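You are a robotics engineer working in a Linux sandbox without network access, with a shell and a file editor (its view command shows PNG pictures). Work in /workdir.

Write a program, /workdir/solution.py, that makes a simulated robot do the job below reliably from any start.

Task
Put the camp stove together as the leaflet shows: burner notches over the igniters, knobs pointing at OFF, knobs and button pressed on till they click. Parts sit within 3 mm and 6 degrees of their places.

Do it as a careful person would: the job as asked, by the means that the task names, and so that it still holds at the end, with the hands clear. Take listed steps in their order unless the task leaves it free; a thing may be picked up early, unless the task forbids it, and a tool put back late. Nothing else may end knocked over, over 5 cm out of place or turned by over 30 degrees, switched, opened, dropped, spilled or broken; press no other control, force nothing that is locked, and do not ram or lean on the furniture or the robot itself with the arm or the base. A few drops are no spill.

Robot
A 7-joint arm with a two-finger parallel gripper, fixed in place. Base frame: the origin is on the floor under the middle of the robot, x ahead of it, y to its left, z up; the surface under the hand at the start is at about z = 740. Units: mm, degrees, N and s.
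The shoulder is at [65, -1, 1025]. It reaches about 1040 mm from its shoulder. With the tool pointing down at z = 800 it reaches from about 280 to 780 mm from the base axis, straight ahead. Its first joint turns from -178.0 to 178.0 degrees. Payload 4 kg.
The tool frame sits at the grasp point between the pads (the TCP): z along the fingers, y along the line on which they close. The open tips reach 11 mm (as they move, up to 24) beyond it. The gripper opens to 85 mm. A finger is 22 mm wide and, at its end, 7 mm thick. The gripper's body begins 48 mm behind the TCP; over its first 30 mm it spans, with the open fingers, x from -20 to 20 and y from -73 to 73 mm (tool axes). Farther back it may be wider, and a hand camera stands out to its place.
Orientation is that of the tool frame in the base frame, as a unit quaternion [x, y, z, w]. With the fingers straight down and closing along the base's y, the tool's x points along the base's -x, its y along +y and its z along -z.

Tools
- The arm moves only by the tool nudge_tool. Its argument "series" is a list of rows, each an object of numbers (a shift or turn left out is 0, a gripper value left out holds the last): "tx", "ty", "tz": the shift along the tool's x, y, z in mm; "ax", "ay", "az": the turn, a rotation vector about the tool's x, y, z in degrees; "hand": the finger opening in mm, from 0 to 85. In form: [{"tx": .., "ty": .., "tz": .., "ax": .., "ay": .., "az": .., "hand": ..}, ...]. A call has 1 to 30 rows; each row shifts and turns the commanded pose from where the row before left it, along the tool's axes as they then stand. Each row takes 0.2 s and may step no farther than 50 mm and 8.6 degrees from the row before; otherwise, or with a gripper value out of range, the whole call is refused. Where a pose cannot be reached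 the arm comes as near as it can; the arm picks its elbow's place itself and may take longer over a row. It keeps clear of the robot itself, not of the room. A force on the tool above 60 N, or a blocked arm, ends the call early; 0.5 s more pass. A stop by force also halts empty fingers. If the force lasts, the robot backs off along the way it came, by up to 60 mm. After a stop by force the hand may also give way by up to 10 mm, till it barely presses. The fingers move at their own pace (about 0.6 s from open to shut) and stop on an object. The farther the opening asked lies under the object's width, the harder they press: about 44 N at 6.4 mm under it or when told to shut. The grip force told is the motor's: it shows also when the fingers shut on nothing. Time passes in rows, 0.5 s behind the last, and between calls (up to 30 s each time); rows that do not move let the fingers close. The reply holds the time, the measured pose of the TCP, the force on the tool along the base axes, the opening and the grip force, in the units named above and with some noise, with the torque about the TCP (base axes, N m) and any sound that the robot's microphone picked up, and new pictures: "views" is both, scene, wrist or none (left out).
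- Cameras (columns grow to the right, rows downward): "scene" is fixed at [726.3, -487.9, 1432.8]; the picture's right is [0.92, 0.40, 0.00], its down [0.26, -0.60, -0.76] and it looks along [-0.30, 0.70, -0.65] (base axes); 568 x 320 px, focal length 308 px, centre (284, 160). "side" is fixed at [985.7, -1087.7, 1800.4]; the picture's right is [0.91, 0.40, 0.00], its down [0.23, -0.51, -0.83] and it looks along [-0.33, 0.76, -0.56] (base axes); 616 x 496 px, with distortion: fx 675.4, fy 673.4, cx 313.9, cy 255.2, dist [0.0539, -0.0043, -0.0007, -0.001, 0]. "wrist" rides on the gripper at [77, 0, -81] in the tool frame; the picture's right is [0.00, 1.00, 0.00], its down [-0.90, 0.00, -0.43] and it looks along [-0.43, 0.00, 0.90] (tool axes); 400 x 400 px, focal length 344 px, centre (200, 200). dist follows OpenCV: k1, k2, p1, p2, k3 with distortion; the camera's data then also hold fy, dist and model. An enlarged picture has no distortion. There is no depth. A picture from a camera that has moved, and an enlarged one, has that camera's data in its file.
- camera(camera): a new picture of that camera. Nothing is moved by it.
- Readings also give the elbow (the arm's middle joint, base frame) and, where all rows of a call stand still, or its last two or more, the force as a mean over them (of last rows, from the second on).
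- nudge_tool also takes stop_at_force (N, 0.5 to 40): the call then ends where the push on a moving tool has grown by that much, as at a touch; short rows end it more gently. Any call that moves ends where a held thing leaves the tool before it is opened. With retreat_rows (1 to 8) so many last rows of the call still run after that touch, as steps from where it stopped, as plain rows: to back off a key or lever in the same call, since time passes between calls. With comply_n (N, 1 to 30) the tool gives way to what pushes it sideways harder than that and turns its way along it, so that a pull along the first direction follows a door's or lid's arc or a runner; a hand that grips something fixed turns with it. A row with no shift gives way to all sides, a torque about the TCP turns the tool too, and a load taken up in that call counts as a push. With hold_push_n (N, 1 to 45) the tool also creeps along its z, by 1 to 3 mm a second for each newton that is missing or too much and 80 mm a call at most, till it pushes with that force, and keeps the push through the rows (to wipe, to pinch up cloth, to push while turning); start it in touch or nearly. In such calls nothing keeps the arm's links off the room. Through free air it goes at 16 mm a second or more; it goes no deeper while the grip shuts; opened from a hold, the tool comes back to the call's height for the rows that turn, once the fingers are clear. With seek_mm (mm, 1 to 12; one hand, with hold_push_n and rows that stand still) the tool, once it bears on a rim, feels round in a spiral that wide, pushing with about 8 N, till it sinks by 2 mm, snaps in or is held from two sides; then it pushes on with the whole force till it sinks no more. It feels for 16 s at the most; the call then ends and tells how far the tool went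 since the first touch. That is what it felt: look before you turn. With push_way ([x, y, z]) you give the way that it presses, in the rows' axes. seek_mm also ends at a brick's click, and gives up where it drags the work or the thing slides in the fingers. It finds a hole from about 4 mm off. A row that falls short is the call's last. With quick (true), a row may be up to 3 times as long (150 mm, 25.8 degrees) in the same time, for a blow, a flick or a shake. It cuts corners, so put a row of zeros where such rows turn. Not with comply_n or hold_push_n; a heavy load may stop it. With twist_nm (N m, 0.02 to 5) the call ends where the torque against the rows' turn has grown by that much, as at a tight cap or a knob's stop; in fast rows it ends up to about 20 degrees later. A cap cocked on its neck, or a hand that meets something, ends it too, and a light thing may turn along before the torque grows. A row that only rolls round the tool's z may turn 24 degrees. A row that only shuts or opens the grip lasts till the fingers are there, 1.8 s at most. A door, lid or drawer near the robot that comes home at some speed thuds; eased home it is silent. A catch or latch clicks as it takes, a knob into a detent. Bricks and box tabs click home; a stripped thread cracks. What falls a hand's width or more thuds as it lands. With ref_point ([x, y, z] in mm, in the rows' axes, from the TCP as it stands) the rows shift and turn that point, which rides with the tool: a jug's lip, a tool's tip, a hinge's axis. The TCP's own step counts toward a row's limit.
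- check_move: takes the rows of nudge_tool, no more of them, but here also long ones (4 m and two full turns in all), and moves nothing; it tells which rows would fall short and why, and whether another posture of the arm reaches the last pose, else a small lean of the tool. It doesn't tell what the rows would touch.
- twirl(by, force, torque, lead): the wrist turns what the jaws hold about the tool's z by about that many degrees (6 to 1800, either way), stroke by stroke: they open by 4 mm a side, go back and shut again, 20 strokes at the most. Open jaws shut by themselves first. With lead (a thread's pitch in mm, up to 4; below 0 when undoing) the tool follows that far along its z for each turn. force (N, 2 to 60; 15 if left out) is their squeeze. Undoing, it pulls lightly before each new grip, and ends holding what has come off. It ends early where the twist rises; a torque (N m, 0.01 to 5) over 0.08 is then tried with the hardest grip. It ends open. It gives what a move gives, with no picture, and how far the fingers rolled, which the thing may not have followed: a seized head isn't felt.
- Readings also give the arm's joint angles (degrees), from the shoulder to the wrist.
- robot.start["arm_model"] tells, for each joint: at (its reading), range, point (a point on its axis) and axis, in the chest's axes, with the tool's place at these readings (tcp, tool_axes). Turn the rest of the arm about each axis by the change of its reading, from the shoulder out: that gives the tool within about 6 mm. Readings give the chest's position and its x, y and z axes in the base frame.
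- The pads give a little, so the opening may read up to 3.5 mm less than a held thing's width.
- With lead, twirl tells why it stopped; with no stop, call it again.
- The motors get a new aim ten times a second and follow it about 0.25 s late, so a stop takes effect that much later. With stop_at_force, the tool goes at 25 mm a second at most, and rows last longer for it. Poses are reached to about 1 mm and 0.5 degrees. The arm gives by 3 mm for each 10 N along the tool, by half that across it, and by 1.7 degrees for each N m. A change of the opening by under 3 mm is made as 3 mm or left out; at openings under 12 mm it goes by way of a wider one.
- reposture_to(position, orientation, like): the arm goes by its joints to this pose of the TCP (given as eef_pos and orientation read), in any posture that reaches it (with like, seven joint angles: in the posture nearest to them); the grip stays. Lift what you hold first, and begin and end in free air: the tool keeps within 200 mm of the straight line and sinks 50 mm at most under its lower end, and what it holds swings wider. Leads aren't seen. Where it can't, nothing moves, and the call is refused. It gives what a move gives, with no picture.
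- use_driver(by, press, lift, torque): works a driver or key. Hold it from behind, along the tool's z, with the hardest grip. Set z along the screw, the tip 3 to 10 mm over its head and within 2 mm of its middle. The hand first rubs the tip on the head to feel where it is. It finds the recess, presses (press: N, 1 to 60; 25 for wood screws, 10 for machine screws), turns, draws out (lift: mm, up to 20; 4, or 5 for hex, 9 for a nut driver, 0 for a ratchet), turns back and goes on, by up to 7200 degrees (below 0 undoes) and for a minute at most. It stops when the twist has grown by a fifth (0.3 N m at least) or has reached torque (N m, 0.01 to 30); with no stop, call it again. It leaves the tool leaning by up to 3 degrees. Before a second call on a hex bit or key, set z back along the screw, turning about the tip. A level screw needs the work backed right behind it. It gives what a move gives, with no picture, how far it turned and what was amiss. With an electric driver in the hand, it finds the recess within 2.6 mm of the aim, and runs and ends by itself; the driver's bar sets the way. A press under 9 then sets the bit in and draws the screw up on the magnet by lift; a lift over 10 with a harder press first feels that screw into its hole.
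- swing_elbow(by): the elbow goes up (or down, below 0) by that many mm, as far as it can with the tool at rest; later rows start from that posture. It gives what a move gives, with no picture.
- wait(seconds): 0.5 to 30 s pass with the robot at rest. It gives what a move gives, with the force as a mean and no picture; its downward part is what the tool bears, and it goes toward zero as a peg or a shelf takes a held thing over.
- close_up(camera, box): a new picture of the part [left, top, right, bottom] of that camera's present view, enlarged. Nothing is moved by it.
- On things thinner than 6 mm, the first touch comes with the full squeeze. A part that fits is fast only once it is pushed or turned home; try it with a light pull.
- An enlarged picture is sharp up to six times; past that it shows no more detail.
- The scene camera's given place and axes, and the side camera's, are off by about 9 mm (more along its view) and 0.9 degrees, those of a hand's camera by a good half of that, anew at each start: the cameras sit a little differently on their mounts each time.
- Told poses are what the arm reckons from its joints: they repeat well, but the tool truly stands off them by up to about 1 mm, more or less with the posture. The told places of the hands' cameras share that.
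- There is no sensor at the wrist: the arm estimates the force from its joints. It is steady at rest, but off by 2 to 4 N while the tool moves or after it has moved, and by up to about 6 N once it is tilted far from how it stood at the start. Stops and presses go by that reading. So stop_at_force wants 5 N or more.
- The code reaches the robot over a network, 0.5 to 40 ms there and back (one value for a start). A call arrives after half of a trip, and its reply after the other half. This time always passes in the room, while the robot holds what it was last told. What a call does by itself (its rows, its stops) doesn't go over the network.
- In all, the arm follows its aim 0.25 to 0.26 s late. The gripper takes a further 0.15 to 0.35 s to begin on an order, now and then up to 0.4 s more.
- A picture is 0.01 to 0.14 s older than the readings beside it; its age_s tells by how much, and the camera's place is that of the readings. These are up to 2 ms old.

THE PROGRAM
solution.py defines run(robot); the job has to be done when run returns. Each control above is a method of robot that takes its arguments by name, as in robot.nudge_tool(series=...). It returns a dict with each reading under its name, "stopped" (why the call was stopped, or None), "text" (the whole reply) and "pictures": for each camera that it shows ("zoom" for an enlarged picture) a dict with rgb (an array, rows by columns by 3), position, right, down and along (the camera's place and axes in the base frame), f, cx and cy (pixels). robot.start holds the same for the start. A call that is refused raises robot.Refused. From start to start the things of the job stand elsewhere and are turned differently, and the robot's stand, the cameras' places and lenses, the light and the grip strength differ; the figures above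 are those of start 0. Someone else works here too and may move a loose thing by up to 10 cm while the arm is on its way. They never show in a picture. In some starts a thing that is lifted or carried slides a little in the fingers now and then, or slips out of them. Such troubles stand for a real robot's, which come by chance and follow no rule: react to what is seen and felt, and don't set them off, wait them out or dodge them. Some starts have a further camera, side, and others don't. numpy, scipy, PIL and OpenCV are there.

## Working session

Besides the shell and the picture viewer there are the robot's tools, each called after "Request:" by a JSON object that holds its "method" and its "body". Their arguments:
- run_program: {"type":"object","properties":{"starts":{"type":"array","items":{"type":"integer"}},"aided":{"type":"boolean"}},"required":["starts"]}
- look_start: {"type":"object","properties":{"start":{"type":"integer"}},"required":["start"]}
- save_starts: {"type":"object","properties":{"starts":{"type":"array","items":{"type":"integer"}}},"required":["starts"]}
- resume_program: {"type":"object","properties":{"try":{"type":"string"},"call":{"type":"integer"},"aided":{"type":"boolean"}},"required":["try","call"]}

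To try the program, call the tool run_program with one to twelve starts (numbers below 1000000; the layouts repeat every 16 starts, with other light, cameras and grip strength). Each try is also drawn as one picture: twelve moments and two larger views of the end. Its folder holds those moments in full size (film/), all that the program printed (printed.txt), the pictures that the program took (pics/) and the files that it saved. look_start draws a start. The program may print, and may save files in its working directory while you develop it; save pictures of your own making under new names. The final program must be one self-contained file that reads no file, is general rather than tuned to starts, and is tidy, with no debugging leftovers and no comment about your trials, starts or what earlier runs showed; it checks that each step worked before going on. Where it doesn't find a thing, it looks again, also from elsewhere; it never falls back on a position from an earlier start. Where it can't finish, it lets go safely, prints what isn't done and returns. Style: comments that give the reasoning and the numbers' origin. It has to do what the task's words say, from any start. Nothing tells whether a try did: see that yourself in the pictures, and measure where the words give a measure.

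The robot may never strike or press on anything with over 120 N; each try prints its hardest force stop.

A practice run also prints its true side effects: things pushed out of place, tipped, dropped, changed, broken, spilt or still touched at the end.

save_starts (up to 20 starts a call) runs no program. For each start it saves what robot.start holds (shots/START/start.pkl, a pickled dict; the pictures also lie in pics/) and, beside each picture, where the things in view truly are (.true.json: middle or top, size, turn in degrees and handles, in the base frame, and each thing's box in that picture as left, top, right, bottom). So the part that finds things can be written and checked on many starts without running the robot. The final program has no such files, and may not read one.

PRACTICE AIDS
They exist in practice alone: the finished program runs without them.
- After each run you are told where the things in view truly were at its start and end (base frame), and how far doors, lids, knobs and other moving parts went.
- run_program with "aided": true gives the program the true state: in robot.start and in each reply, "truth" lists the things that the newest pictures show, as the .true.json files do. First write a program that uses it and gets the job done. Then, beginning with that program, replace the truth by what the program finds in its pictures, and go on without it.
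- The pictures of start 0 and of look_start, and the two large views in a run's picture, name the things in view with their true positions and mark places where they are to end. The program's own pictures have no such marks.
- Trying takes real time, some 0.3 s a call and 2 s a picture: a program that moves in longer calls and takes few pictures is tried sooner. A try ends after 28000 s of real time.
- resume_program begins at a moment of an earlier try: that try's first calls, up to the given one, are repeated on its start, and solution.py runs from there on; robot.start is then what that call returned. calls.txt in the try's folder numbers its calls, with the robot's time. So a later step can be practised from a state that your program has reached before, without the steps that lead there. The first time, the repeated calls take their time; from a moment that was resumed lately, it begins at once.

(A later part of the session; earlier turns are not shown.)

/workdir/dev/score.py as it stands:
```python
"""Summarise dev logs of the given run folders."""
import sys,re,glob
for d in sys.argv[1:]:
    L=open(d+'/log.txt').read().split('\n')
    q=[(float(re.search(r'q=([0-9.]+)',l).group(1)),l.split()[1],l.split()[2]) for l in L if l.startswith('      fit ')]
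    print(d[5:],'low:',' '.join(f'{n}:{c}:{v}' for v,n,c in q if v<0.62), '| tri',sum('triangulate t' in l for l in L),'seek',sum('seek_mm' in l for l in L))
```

View /workdir/runs/040_start211/film.png

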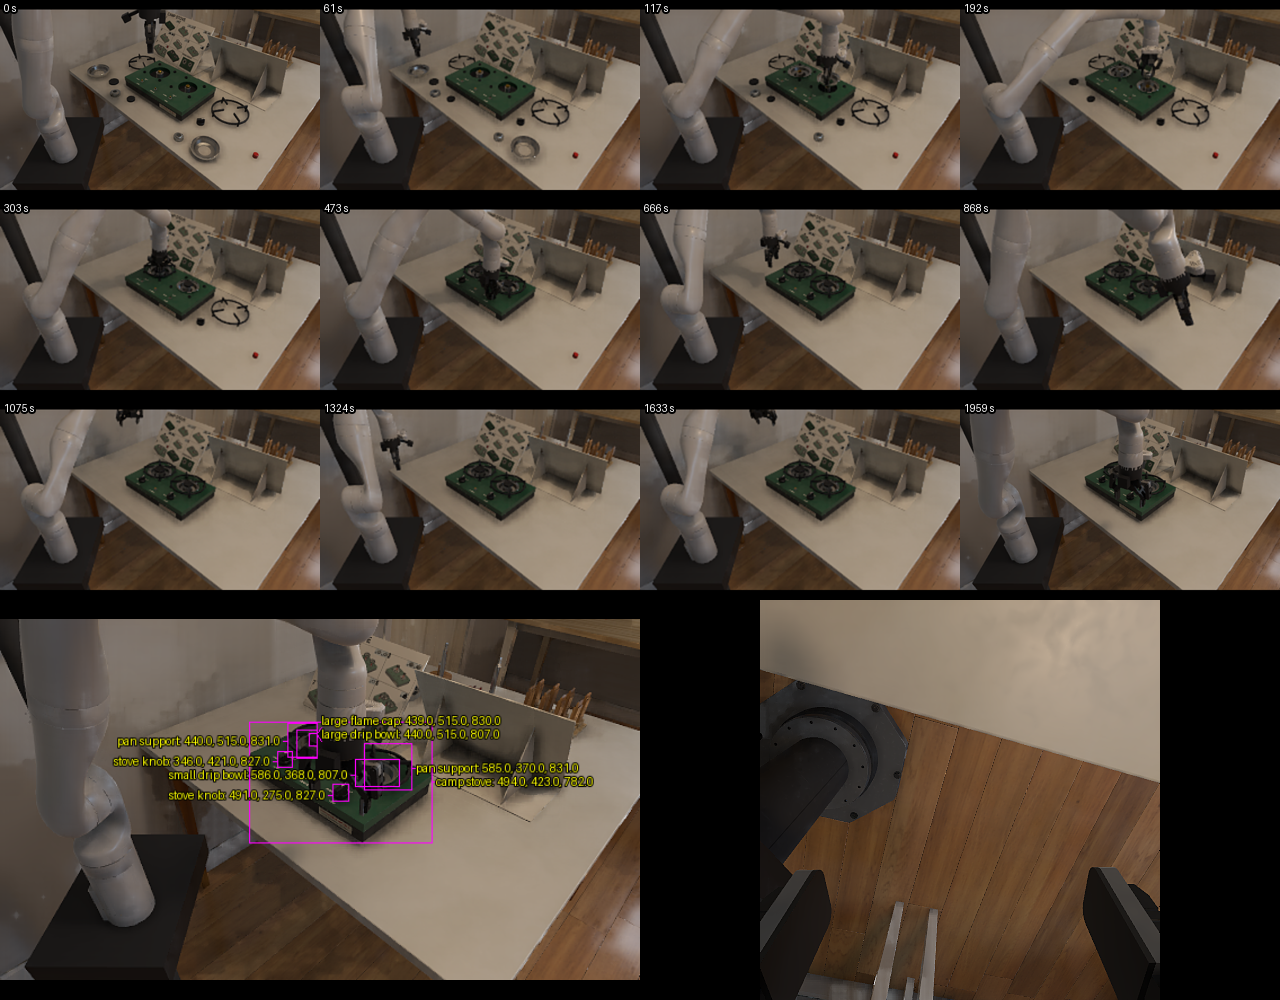

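Request:
{"method": "run_program", "body": {"starts": [213,214,215,216,217,218,219,220,221,222,223,224]}}

```text
start 213: the program ran to its end; ended at 534 s after 358 calls; force stops 0; side effects: none; picture: runs/041_start213/film.png
truly, at the start (base frame, mm): camp stove middle [542.0, -53.0, 782.0], turned -89.0 degrees; large drip bowl middle [412.0, 435.0, 753.0], turned 3.0 degrees; large burner head middle [368.0, 231.0, 750.0], turned -106.0 degrees; large flame cap middle [343.0, 64.0, 746.0], turned 100.0 degrees; pan support middle [628.0, 293.0, 761.0], turned -109.0 degrees; small drip bowl middle [355.0, -496.0, 753.0], turned -115.0 degrees; small burner head middle [340.0, -151.0, 750.0], turned -30.0 degrees; small flame cap middle [334.0, -65.0, 746.0], turned 19.0 degrees; pan support middle [616.0, -430.0, 761.0], turned -83.0 degrees; stove knob middle [474.0, 223.0, 754.0], turned -51.0 degrees; stove knob middle [452.0, -345.0, 754.0], turned -127.0 degrees; igniter button middle [489.0, -490.0, 749.0], turned -177.0 degrees
truly, at the end (base frame, mm): camp stove middle [542.0, -53.0, 782.0], turned -89.0 degrees; large drip bowl middle [566.0, 50.0, 807.0], turned 3.0 degrees; large burner head middle [567.0, 51.0, 820.0], turned -90.0 degrees; large flame cap middle [568.0, 50.0, 830.0], turned 101.0 degrees; pan support middle [566.0, 51.0, 831.0], turned -89.0 degrees; small drip bowl middle [570.0, -155.0, 807.0], turned -108.0 degrees; small burner head middle [571.0, -156.0, 820.0], turned -89.0 degrees; small flame cap middle [570.0, -156.0, 830.0], turned 19.0 degrees; pan support middle [570.0, -156.0, 831.0], turned -89.0 degrees; stove knob middle [434.0, 49.0, 827.0], turned -90.0 degrees; stove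 knob middle [437.0, -157.0, 827.0], turned -89.0 degrees; igniter button middle [435.0, -54.0, 822.0], turned -173.0 degrees
small drip bowl, try 1: it was no longer where it had been seen
The stove is put together.

start 214: the program ran to its end; ended at 519 s after 347 calls; force stops 0; side effects: none; picture: runs/041_start214/film.png
truly, at the start (base frame, mm): camp stove middle [537.0, 358.0, 782.0], turned -45.0 degrees; large drip bowl middle [63.0, 484.0, 753.0], turned -136.0 degrees; large burner head middle [306.0, 278.0, 750.0], turned 107.0 degrees; large flame cap middle [166.0, 588.0, 746.0], turned 54.0 degrees; pan support middle [295.0, 681.0, 761.0], turned 42.0 degrees; small drip bowl middle [621.0, -16.0, 753.0], turned 141.0 degrees; small burner head middle [451.0, 176.0, 750.0], turned 156.0 degrees; small flame cap middle [499.0, 121.0, 746.0], turned -159.0 degrees; pan support middle [903.0, 61.0, 761.0], turned -47.0 degrees; stove knob middle [254.0, 439.0, 754.0], turned 132.0 degrees; stove knob middle [759.0, 102.0, 754.0], turned 115.0 degrees; igniter button middle [774.0, 11.0, 749.0], turned -152.0 degrees
truly, at the end (base frame, mm): camp stove middle [537.0, 358.0, 782.0], turned -45.0 degrees; large drip bowl middle [483.0, 451.0, 807.0], turned -137.0 degrees; large burner head middle [482.0, 450.0, 820.0], turned -45.0 degrees; large flame cap middle [482.0, 450.0, 830.0], turned 54.0 degrees; pan support middle [482.0, 449.0, 831.0], turned 45.0 degrees; small drip bowl middle [628.0, 305.0, 807.0], turned 142.0 degrees; small burner head middle [629.0, 305.0, 820.0], turned -45.0 degrees; small flame cap middle [628.0, 305.0, 830.0], turned -159.0 degrees; pan support middle [629.0, 305.0, 831.0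], turned -45.0 degrees; stove knob middle [389.0, 355.0, 827.0], turned -44.0 degrees; stove knob middle [535.0, 210.0, 827.0], turned -42.0 degrees; igniter button middle [462.0, 283.0, 822.0], turned -151.0 degrees
The stove is put together.

start 215: the program ran to its end; ended at 510 s after 346 calls; force stops 0; side effects: none; picture: runs/041_start215/film.png
truly, at the start (base frame, mm): camp stove middle [490.0, 491.0, 782.0], turned -46.0 degrees; large drip bowl middle [76.0, 679.0, 753.0], turned -41.0 degrees; large burner head middle [152.0, 499.0, 750.0], turned 156.0 degrees; large flame cap middle [260.0, 375.0, 746.0], turned 24.0 degrees; pan support middle [275.0, 761.0, 761.0], turned -54.0 degrees; small drip bowl middle [580.0, 58.0, 753.0], turned -25.0 degrees; small burner head middle [494.0, 140.0, 750.0], turned 85.0 degrees; small flame cap middle [391.0, 283.0, 746.0], turned -100.0 degrees; pan support middle [791.0, 260.0, 761.0], turned -54.0 degrees; stove knob middle [209.0, 602.0, 754.0], turned 117.0 degrees; stove knob middle [604.0, 193.0, 754.0], turned -111.0 degrees; igniter button middle [834.0, 98.0, 749.0], turned 37.0 degrees
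truly, at the end (base frame, mm): camp stove middle [490.0, 491.0, 782.0], turned -46.0 degrees; large drip bowl middle [437.0, 584.0, 807.0], turned -41.0 degrees; large burner head middle [438.0, 584.0, 820.0], turned -46.0 degrees; large flame cap middle [437.0, 583.0, 830.0], turned 84.0 degrees; pan support middle [437.0, 583.0, 831.0], turned -46.0 degrees; small drip bowl middle [581.0, 435.0, 807.0], turned -26.0 degrees; small burner head middle [580.0, 436.0, 820.0], turned -45.0 degrees; small flame cap middle [581.0, 436.0, 830.0], turned -101.0 degrees; pan support middle [580.0, 435.0, 831.0], turned -46.0 degrees; stove knob middle [342.0, 491.0, 827.0], turned -45.0 degrees; stove knob middle [485.0, 343.0, 827.0], turned -44.0 degrees; igniter button middle [413.0, 417.0, 822.0], turned 35.0 degrees
The stove is put together.

start 216: the program ran to its end; ended at 713 s after 442 calls; force stops 0; side effects: none; picture: runs/041_start216/film.png
truly, at the start (base frame, mm): camp stove middle [529.0, 464.0, 782.0], turned 132.0 degrees; large drip bowl middle [57.0, 682.0, 753.0], turned -148.0 degrees; large burner head middle [211.0, 476.0, 750.0], turned -71.0 degrees; large flame cap middle [273.0, 580.0, 746.0], turned -49.0 degrees; pan support middle [289.0, 787.0, 761.0], turned 43.0 degrees; small drip bowl middle [757.0, -4.0, 753.0], turned -132.0 degrees; small burner head middle [343.0, 321.0, 750.0], turned 179.0 degrees; small flame cap middle [427.0, 252.0, 746.0], turned 29.0 degrees; pan support middle [877.0, 213.0, 761.0], turned 51.0 degrees; stove knob middle [200.0, 628.0, 754.0], turned 2.0 degrees; stove knob middle [662.0, 184.0, 754.0], turned 58.0 degrees; igniter button middle [684.0, 61.0, 749.0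], turned 118.0 degrees
truly, at the end (base frame, mm): camp stove middle [529.0, 464.0, 782.0], turned 132.0 degrees; large drip bowl middle [579.0, 370.0, 807.0], turned -152.0 degrees; large burner head middle [579.0, 370.0, 820.0], turned 132.0 degrees; large flame cap middle [580.0, 370.0, 830.0], turned -51.0 degrees; pan support middle [441.0, 522.0, 831.0], turned 42.0 degrees; small drip bowl middle [440.0, 521.0, 807.0], turned -139.0 degrees; small burner head middle [440.0, 522.0, 820.0], turned 132.0 degrees; small flame cap middle [440.0, 523.0, 830.0], turned 27.0 degrees; pan support middle [579.0, 371.0, 831.0], turned 42.0 degrees; stove knob middle [539.0, 612.0, 827.0], turned 132.0 degrees; stove knob middle [677.0, 460.0, 827.0], turned 133.0 degrees; igniter button middle [608.0, 536.0, 822.0], turned 115.0 degrees; press leaflet middle [920.0, 510.0, 873.0], turned 135.0 degrees; stove leaflet middle [553.0, 884.0, 873.0], turned -38.0 degrees
small drip bowl, try 1: it was no longer where it had been seen
large burner head, try 1: a move was stopped: stopped in row 7: the held thing left the tool; the commanded pose is now the measured one
small flame cap, try 1: a move was stopped: stopped in row 5: the held thing left the tool; the commanded pose is now the measured one
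pan support, try 1: a move was stopped: stopped in row 7: the held thing left the tool; the commanded pose is now the measured one
The stove is put together.

start 217: the program ran to its end; ended at 599 s after 380 calls; force stops 0; side effects: none; picture: runs/041_start217/film.png
truly, at the start (base frame, mm): camp stove middle [565.0, 425.0, 782.0], turned -43.0 degrees; large drip bowl middle [46.0, 622.0, 753.0], turned 133.0 degrees; large burner head middle [233.0, 498.0, 750.0], turned 1.0 degrees; large flame cap middle [306.0, 567.0, 746.0], turned -74.0 degrees; pan support middle [386.0, 731.0, 761.0], turned -58.0 degrees; small drip bowl middle [728.0, 11.0, 753.0], turned -47.0 degrees; small burner head middle [364.0, 339.0, 750.0], turned -45.0 degrees; small flame cap middle [891.0, 33.0, 746.0], turned -94.0 degrees; pan support middle [913.0, 219.0, 761.0], turned 140.0 degrees; stove knob middle [176.0, 645.0, 754.0], turned -30.0 degrees; stove knob middle [686.0, 183.0, 754.0], turned 45.0 degrees; igniter button middle [686.0, 101.0, 749.0], turned -62.0 degrees
truly, at the end (base frame, mm): camp stove middle [565.0, 425.0, 782.0], turned -43.0 degrees; large drip bowl middle [509.0, 516.0, 807.0], turned 133.0 degrees; large burner head middle [509.0, 515.0, 820.0], turned -44.0 degrees; large flame cap middle [508.0, 515.0, 830.0], turned -73.0 degrees; pan support middle [508.0, 516.0, 831.0], turned -43.0 degrees; small drip bowl middle [659.0, 374.0, 807.0], turned -46.0 degrees; small burner head middle [658.0, 374.0, 820.0], turned -43.0 degrees; small flame cap middle [658.0, 374.0, 830.0], turned -94.0 degrees; pan support middle [659.0, 374.0, 831.0], turned 137.0 degrees; stove knob middle [417.0, 419.0, 827.0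], turned -45.0 degrees; stove knob middle [567.0, 277.0, 827.0], turned -44.0 degrees; igniter button middle [492.0, 348.0, 822.0], turned -60.0 degrees
large drip bowl, try 1: it was no longer where it had been seen
small drip bowl, try 1: a move was stopped: stopped in row 4: the held thing left the tool; the commanded pose is now the measured one
The stove is put together.

start 218: the program ran to its end; ended at 530 s after 357 calls; force stops 0; side effects: none; picture: runs/041_start218/film.png
truly, at the start (base frame, mm): camp stove middle [547.0, 345.0, 782.0], turned -43.0 degrees; large drip bowl middle [40.0, 511.0, 753.0], turned 5.0 degrees; large burner head middle [138.0, 344.0, 750.0], turned 93.0 degrees; large flame cap middle [214.0, 440.0, 746.0], turned -15.0 degrees; pan support middle [292.0, 676.0, 761.0], turned -57.0 degrees; small drip bowl middle [675.0, -106.0, 753.0], turned -32.0 degrees; small burner head middle [549.0, 7.0, 750.0], turned -115.0 degrees; small flame cap middle [460.0, 141.0, 746.0], turned 35.0 degrees; pan support middle [826.0, 125.0, 761.0], turned -40.0 degrees; stove knob middle [204.0, 554.0, 754.0], turned -16.0 degrees; stove knob middle [711.0, 41.0, 754.0], turned -104.0 degrees; igniter button middle [851.0, -80.0, 749.0], turned 83.0 degrees
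truly, at the end (base frame, mm): camp stove middle [547.0, 345.0, 782.0], turned -43.0 degrees; large drip bowl middle [490.0, 436.0, 807.0], turned 8.0 degrees; large burner head middle [491.0, 435.0, 820.0], turned -43.0 degrees; large flame cap middle [490.0, 435.0, 830.0], turned -14.0 degrees; pan support middle [491.0, 435.0, 831.0], turned -43.0 degrees; small drip bowl middle [641.0, 293.0, 807.0], turned -32.0 degrees; small burner head middle [641.0, 295.0, 820.0], turned -43.0 degrees; small flame cap middle [640.0, 295.0, 830.0], turned 82.0 degrees; pan support middle [642.0, 294.0, 831.0], turned -43.0 degrees; stove knob middle [399.0, 338.0, 827.0], turned -44.0 degrees; stove knob middle [550.0, 197.0, 827.0], turned -41.0 degrees; igniter button middle [475.0, 268.0, 822.0], turned 70.0 degrees
large drip bowl, try 1: it was no longer where it had been seen
The stove is put together.

start 219: the program ran to its end; ended at 551 s after 361 calls; force stops 0; side effects: none; picture: runs/041_start219/film.png
truly, at the start (base frame, mm): camp stove middle [471.0, 556.0, 782.0], turned -43.0 degrees; large drip bowl middle [-28.0, 724.0, 753.0], turned 8.0 degrees; large burner head middle [238.0, 490.0, 750.0], turned 68.0 degrees; large flame cap middle [145.0, 578.0, 746.0], turned -64.0 degrees; pan support middle [245.0, 856.0, 761.0], turned 62.0 degrees; small drip bowl middle [608.0, 81.0, 753.0], turned -46.0 degrees; small burner head middle [284.0, 363.0, 750.0], turned -44.0 degrees; small flame cap middle [435.0, 248.0, 746.0], turned 58.0 degrees; pan support middle [752.0, 294.0, 761.0], turned -30.0 degrees; stove knob middle [207.0, 677.0, 754.0], turned 15.0 degrees; stove knob middle [495.0, 218.0, 754.0], turned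 -146.0 degrees; igniter button middle [736.0, 107.0, 749.0], turned -112.0 degrees
truly, at the end (base frame, mm): camp stove middle [471.0, 556.0, 782.0], turned -43.0 degrees; large drip bowl middle [415.0, 647.0, 807.0], turned 9.0 degrees; large burner head middle [414.0, 647.0, 820.0], turned -43.0 degrees; large flame cap middle [414.0, 647.0, 830.0], turned -63.0 degrees; pan support middle [414.0, 647.0, 831.0], turned 47.0 degrees; small drip bowl middle [563.0, 504.0, 807.0], turned -42.0 degrees; small burner head middle [565.0, 505.0, 820.0], turned -44.0 degrees; small flame cap middle [564.0, 506.0, 830.0], turned -1.0 degrees; pan support middle [564.0, 506.0, 831.0], turned -43.0 degrees; stove knob middle [323.0, 549.0, 827.0], turned -44.0 degrees; stove knob middle [473.0, 408.0, 827.0], turned -43.0 degrees; igniter button middle [398.0, 479.0, 822.0], turned -109.0 degrees
The stove is put together.

start 220: the program ran to its end; ended at 572 s after 366 calls; force stops 0; side effects: none; picture: runs/041_start220/film.png
truly, at the start (base frame, mm): camp stove middle [444.0, 487.0, 782.0], turned -44.0 degrees; large drip bowl middle [-25.0, 706.0, 753.0], turned -108.0 degrees; large burner head middle [156.0, 580.0, 750.0], turned -38.0 degrees; large flame cap middle [299.0, 311.0, 746.0], turned 85.0 degrees; pan support middle [229.0, 794.0, 761.0], turned 150.0 degrees; small drip bowl middle [582.0, 102.0, 753.0], turned 134.0 degrees; small burner head middle [446.0, 183.0, 750.0], turned -101.0 degrees; small flame cap middle [543.0, 214.0, 746.0], turned 112.0 degrees; pan support middle [744.0, 289.0, 761.0], turned 143.0 degrees; stove knob middle [87.0, 632.0, 754.0], turned -12.0 degrees; stove knob middle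 [684.0, 145.0, 754.0], turned 147.0 degrees; igniter button middle [726.0, 113.0, 749.0], turned -59.0 degrees
truly, at the end (base frame, mm): camp stove middle [444.0, 487.0, 782.0], turned -44.0 degrees; large drip bowl middle [388.0, 578.0, 807.0], turned -107.0 degrees; large burner head middle [389.0, 578.0, 820.0], turned -44.0 degrees; large flame cap middle [388.0, 578.0, 830.0], turned 56.0 degrees; pan support middle [389.0, 578.0, 831.0], turned 137.0 degrees; small drip bowl middle [537.0, 436.0, 807.0], turned 136.0 degrees; small burner head middle [537.0, 436.0, 820.0], turned -44.0 degrees; small flame cap middle [536.0, 436.0, 830.0], turned 114.0 degrees; pan support middle [538.0, 435.0, 831.0], turned 137.0 degrees; stove knob middle [296.0, 482.0, 827.0], turned -43.0 degrees; stove knob middle [445.0, 339.0, 827.0], turned -44.0 degrees; igniter button middle [371.0, 410.0, 822.0], turned -57.0 degrees
pan support, try 1: it was no longer where it had been seen
The stove is put together.

start 221: the program ran to its end; ended at 512 s after 350 calls; force stops 0; side effects: none; picture: runs/041_start221/film.png
truly, at the start (base frame, mm): camp stove middle [458.0, 529.0, 782.0], turned -45.0 degrees; large drip bowl middle [-13.0, 713.0, 753.0], turned -154.0 degrees; large burner head middle [151.0, 530.0, 750.0], turned -152.0 degrees; large flame cap middle [292.0, 421.0, 746.0], turned 45.0 degrees; pan support middle [272.0, 817.0, 761.0], turned -57.0 degrees; small drip bowl middle [686.0, 48.0, 753.0], turned -76.0 degrees; small burner head middle [574.0, 288.0, 750.0], turned -121.0 degrees; small flame cap middle [398.0, 271.0, 746.0], turned 115.0 degrees; pan support middle [747.0, 347.0, 761.0], turned -35.0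 degrees; stove knob middle [171.0, 698.0, 754.0], turned 3.0 degrees; stove knob middle [641.0, 243.0, 754.0], turned 6.0 degrees; igniter button middle [853.0, 153.0, 749.0], turned -105.0 degrees
truly, at the end (base frame, mm): camp stove middle [458.0, 529.0, 782.0], turned -45.0 degrees; large drip bowl middle [404.0, 622.0, 807.0], turned -154.0 degrees; large burner head middle [405.0, 621.0, 820.0], turned -45.0 degrees; large flame cap middle [404.0, 622.0, 830.0], turned 60.0 degrees; pan support middle [404.0, 621.0, 831.0], turned -45.0 degrees; small drip bowl middle [550.0, 474.0, 807.0], turned -75.0 degrees; small burner head middle [550.0, 476.0, 820.0], turned -45.0 degrees; small flame cap middle [550.0, 475.0, 830.0], turned 99.0 degrees; pan support middle [550.0, 476.0, 831.0], turned -45.0 degrees; stove knob middle [310.0, 527.0, 827.0], turned -45.0 degrees; stove knob middle [456.0, 381.0, 827.0], turned -44.0 degrees; igniter button middle [383.0, 454.0, 822.0], turned -105.0 degrees
The stove is put together.

start 222: the program ran to its end; ended at 533 s after 363 calls; force stops 0; side effects: none; picture: runs/041_start222/film.png
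truly, at the start (base frame, mm): camp stove middle [422.0, 410.0, 782.0], turned -39.0 degrees; large drip bowl middle [-45.0, 635.0, 753.0], turned -97.0 degrees; large burner head middle [106.0, 510.0, 750.0], turned -75.0 degrees; large flame cap middle [149.0, 361.0, 746.0], turned -93.0 degrees; pan support middle [216.0, 743.0, 761.0], turned -65.0 degrees; small drip bowl middle [555.0, -36.0, 753.0], turned 130.0 degrees; small burner head middle [379.0, 163.0, 750.0], turned -54.0 degrees; small flame cap middle [280.0, 244.0, 746.0], turned -75.0 degrees; pan support middle [750.0, 213.0, 761.0], turned 23.0 degrees; stove knob middle [167.0, 568.0, 754.0], turned 31.0 degrees; stove knob middle [608.0, 112.0, 754.0], turned -105.0 degrees; igniter button middle [717.0, -55.0, 749.0], turned -1.0 degrees
truly, at the end (base frame, mm): camp stove middle [422.0, 410.0, 782.0], turned -39.0 degrees; large drip bowl middle [358.0, 495.0, 807.0], turned -91.0 degrees; large burner head middle [358.0, 497.0, 820.0], turned -39.0 degrees; large flame cap middle [359.0, 496.0, 830.0], turned -88.0 degrees; pan support middle [359.0, 496.0, 831.0], turned -39.0 degrees; small drip bowl middle [517.0, 365.0, 807.0], turned 137.0 degrees; small burner head middle [519.0, 366.0, 820.0], turned -39.0 degrees; small flame cap middle [519.0, 365.0, 830.0], turned -69.0 degrees; pan support middle [519.0, 366.0, 831.0], turned 51.0 degrees; stove knob middle [274.0, 393.0, 827.0], turned -38.0 degrees; stove knob middle [434.0, 263.0, 827.0], turned -39.0 degrees; igniter button middle [354.0, 328.0, 822.0], turned 4.0 degrees
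small drip bowl, try 1: it was no longer where it had been seen
The stove is put together.

start 223: the program ran to its end; ended at 599 s after 370 calls; force stops 0; side effects: none; picture: runs/041_start223/film.png
truly, at the start (base frame, mm): camp stove middle [592.0, 446.0, 782.0], turned -49.0 degrees; large drip bowl middle [125.0, 664.0, 753.0], turned -138.0 degrees; large burner head middle [399.0, 316.0, 750.0], turned 145.0 degrees; large flame cap middle [270.0, 442.0, 746.0], turned -55.0 degrees; pan support middle [350.0, 748.0, 761.0], turned 143.0 degrees; small drip bowl middle [716.0, -12.0, 753.0], turned -10.0 degrees; small burner head middle [449.0, 250.0, 750.0], turned -18.0 degrees; small flame cap middle [676.0, 137.0, 746.0], turned -20.0 degrees; pan support middle [907.0, 162.0, 761.0], turned 45.0 degrees; stove knob middle [302.0, 575.0, 754.0], turned -146.0 degrees; stove knob middle [740.0, 183.0, 754.0], turned -93.0 degrees; igniter button middle [813.0, 91.0, 749.0], turned -65.0 degrees
truly, at the end (base frame, mm): camp stove middle [592.0, 447.0, 782.0], turned -49.0 degrees; large drip bowl middle [544.0, 541.0, 807.0], turned -142.0 degrees; large burner head middle [544.0, 542.0, 820.0], turned -49.0 degrees; large flame cap middle [545.0, 541.0, 830.0], turned -1.0 degrees; pan support middle [544.0, 542.0, 831.0], turned 131.0 degrees; small drip bowl middle [680.0, 386.0, 807.0], turned -14.0 degrees; small burner head middle [680.0, 387.0, 820.0], turned -49.0 degrees; small flame cap middle [680.0, 386.0, 830.0], turned -24.0 degrees; pan support middle [681.0, 387.0, 831.0], turned 41.0 degrees; stove knob middle [444.0, 454.0, 827.0], turned -49.0 degrees; stove knob middle [580.0, 299.0,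 827.0], turned -49.0 degrees; igniter button middle [512.0, 376.0, 822.0], turned -68.0 degrees
pan support, try 1: a move was stopped: stopped in row 7: the held thing left the tool; the commanded pose is now the measured one
The stove is put together.

start 224: the program ran to its end; ended at 539 s after 354 calls; force stops 0; side effects: none; picture: runs/041_start224/film.png
truly, at the start (base frame, mm): camp stove middle [468.0, 401.0, 782.0], turned -43.0 degrees; large drip bowl middle [-22.0, 587.0, 753.0], turned -127.0 degrees; large burner head middle [122.0, 431.0, 750.0], turned 39.0 degrees; large flame cap middle [181.0, 358.0, 746.0], turned -8.0 degrees; pan support middle [276.0, 686.0, 761.0], turned 38.0 degrees; small drip bowl middle [629.0, -50.0, 753.0], turned -90.0 degrees; small burner head middle [343.0, 195.0, 750.0], turned -105.0 degrees; small flame cap middle [461.0, 94.0, 746.0], turned -56.0 degrees; pan support middle [746.0, 202.0, 761.0], turned -33.0 degrees; stove knob middle [193.0, 547.0, 754.0], turned -177.0 degrees; stove knob middle [596.0, 88.0, 754.0], turned -132.0 degrees; igniter button middle [831.0, 45.0, 749.0], turned 158.0 degrees
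truly, at the end (base frame, mm): camp stove middle [468.0, 401.0, 782.0], turned -43.0 degrees; large drip bowl middle [412.0, 491.0, 807.0], turned -125.0 degrees; large burner head middle [412.0, 492.0, 820.0], turned -43.0 degrees; large flame cap middle [412.0, 492.0, 830.0], turned -6.0 degrees; pan support middle [412.0, 492.0, 831.0], turned 47.0 degrees; small drip bowl middle [562.0, 350.0, 807.0], turned -89.0 degrees; small burner head middle [561.0, 349.0, 820.0], turned -44.0 degrees; small flame cap middle [562.0, 350.0, 830.0], turned -54.0 degrees; pan support middle [561.0, 350.0, 831.0], turned -44.0 degrees; stove knob middle [320.0, 395.0, 827.0], turned -43.0 degrees; stove knob middle [470.0, 253.0, 827.0], turned -41.0 degrees; igniter button middle [395.0, 324.0, 822.0], turned 159.0 degrees
The stove is put together.
```

```bash
cd /workdir; grep -H "^  recover" runs/03[0-9]*/log.txt runs/04*/log.txt | sed -E 's#runs/##; s#/log.txt:  recover t=[0-9.]+##; s/\[[^]]*\] \[[^]]*\] tilt/tilt/; s/ from.*//' | awk '{printf "%s; ", $0} END{print ""}'; echo; grep -l "Not put on" runs/02[5-9]*/printed.txt runs/03*/printed.txt runs/04*/printed.txt | while read f; do echo $f: $(grep "Given up" $f | cut -c1-100); done; python dev/score.py runs/040_* runs/041_* | cut -c1-200
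```

```text
030_start72 knob tilt 130; 030_start72 knob tilt 0; 031_start164 small flame cap tilt 9; 031_start164 small flame cap tilt 93; 031_start164 small flame cap tilt 94; 031_start164 small flame cap tilt 88; 031_start164 small flame cap tilt 53; 031_start164 small flame cap tilt 90; 031_start164 small flame cap tilt 90; 031_start167 large burner head tilt 0; 031_start167 small burner head tilt 0; 031_start167 knob tilt 0; 032_start172 small burner head tilt 10; 032_start176 large burner head tilt 0; 032_start181 small flame cap tilt 0; 034_start182 small drip bowl tilt 0; 034_start182 large burner head tilt 180; 034_start182 large burner head tilt 0; 034_start182 small burner head tilt 0; 034_start189 large burner head tilt 0; 034_start189 large burner head tilt 0; 034_start190 small drip bowl tilt 0; 036_start194 knob tilt 130; 036_start194 knob tilt 0; 036_start198 large drip bowl tilt 9; 036_start198 small burner head tilt 0; 036_start199 large drip bowl tilt 0; 036_start199 knob tilt 0; 036_start200 igniter button tilt 179; 036_start200 igniter button tilt 94; 036_start200 igniter button tilt 90; 036_start200 igniter button tilt 0; 036_start201 large flame cap tilt 0; 036_start201 large flame cap tilt 0; 036_start201 igniter button tilt 90; 036_start201 igniter button tilt 0; 040_start195 knob tilt 0; 040_start208 large drip bowl tilt 0; 040_start211 knob tilt 0; 040_start212 large burner head tilt 0; 040_start212 pan support tilt 0; 040_start212 knob tilt 0; 041_start216 large burner head tilt 0; 041_start216 small flame cap tilt 0; 041_start216 pan support tilt 0; 041_start217 small drip bowl tilt 0; 041_start223 pan support tilt 0; 

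runs/025_start10/printed.txt: Given up: large flame cap, after 12 tries.
runs/025_start8/printed.txt: Given up: igniter button, after 12 tries.
runs/028_start8/printed.txt: Given up: knob, after 1 tries.
runs/029_start56/printed.txt: Given up: knob, after 1 tries.
runs/031_start164/printed.txt: Given up: small flame cap, after 12 tries.
runs/031_start165/printed.txt: Given up: finding the stove, after 3 tries.
runs/036_start195/printed.txt: Given up: a move was stopped: stopped in row 1: the arm was blocked (arm near the robot's body); the
runs/040_start211/printed.txt: Given up: igniter button, after 12 tries.
040_start193 low:  | tri 0 seek 1
040_start195 low:  | tri 1 seek 1
040_start203 low: 14:inspect:0.06 | tri 0 seek 0
040_start204 low:  | tri 0 seek 0
040_start205 low: 30:inspect:0.08 | tri 0 seek 1
040_start206 low:  | tri 0 seek 0
040_start207 low:  | tri 0 seek 0
040_start208 low:  | tri 2 seek 1
040_start209 low: 6:inspect:0.11 | tri 0 seek 0
040_start210 low:  | tri 0 seek 0
040_start211 low: 90:views:0.25 91:views:0.12 92:views:0.36 93:views:0.29 94:views:0.17 95:views:0.26 96:views:0.0 97:views:0.26 98:views:0.42 99:views:0.33 100:views:0.13 101:views:0.09 102:views:0.3
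040_start212 low: 33:inspect:0.11 | tri 3 seek 0
041_start213 low: 14:inspect:0.14 | tri 0 seek 0
041_start214 low:  | tri 0 seek 0
041_start215 low:  | tri 0 seek 1
041_start216 low: 14:inspect:0.18 | tri 3 seek 0
041_start217 low: 6:inspect:0.11 | tri 1 seek 0
041_start218 low: 6:inspect:0.14 | tri 0 seek 0
041_start219 low:  | tri 0 seek 0
041_start220 low: 62:inspect:0.07 | tri 0 seek 0
041_start221 low:  | tri 0 seek 1
041_start222 low: 14:inspect:0.14 | tri 0 seek 0
041_start223 low:  | tri 1 seek 1
041_start224 low: 100:verify:0.51 | tri 0 seek 0
```

```bash
cd /workdir; cp -r src /tmp/src_041; cat src/[1-9]*.py > solution.py; python -m pyflakes solution.py 2>&1 | head; python - <<'EOF'
import ast,re
s=open('/workdir/solution.py').read(); t=ast.parse(s)
names=[n.name for n in ast.walk(t) if isinstance(n,(ast.FunctionDef,ast.ClassDef))]+[x.id for n in t.body if isinstance(n,ast.Assign) for tg in n.targets for x in ast.walk(tg) if isinstance(x,ast.Name)]
print('unused:',[n for n in names if len(re.findall(r'\b'+n+r'\b',s))<2])
print(len(s.split('\n')), max(map(len,s.split('\n'))))
print(re.findall(r'.*\b(?:open\(|truth|debug|trial|runs?/|pickle|start \d).*',s))
EOF
grep -n "print(" solution.py
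```

```text
python3.13: No module named pyflakes
unused: []
1901 100
[]
1560:                print('%s, try %d: %s' % (name, tried, trouble))
1898:            print('Given up: %s.' % trouble)
1900:    print('Not put on: %s.' % ', '.join(missing) if missing else 'The stove is put together.')
```

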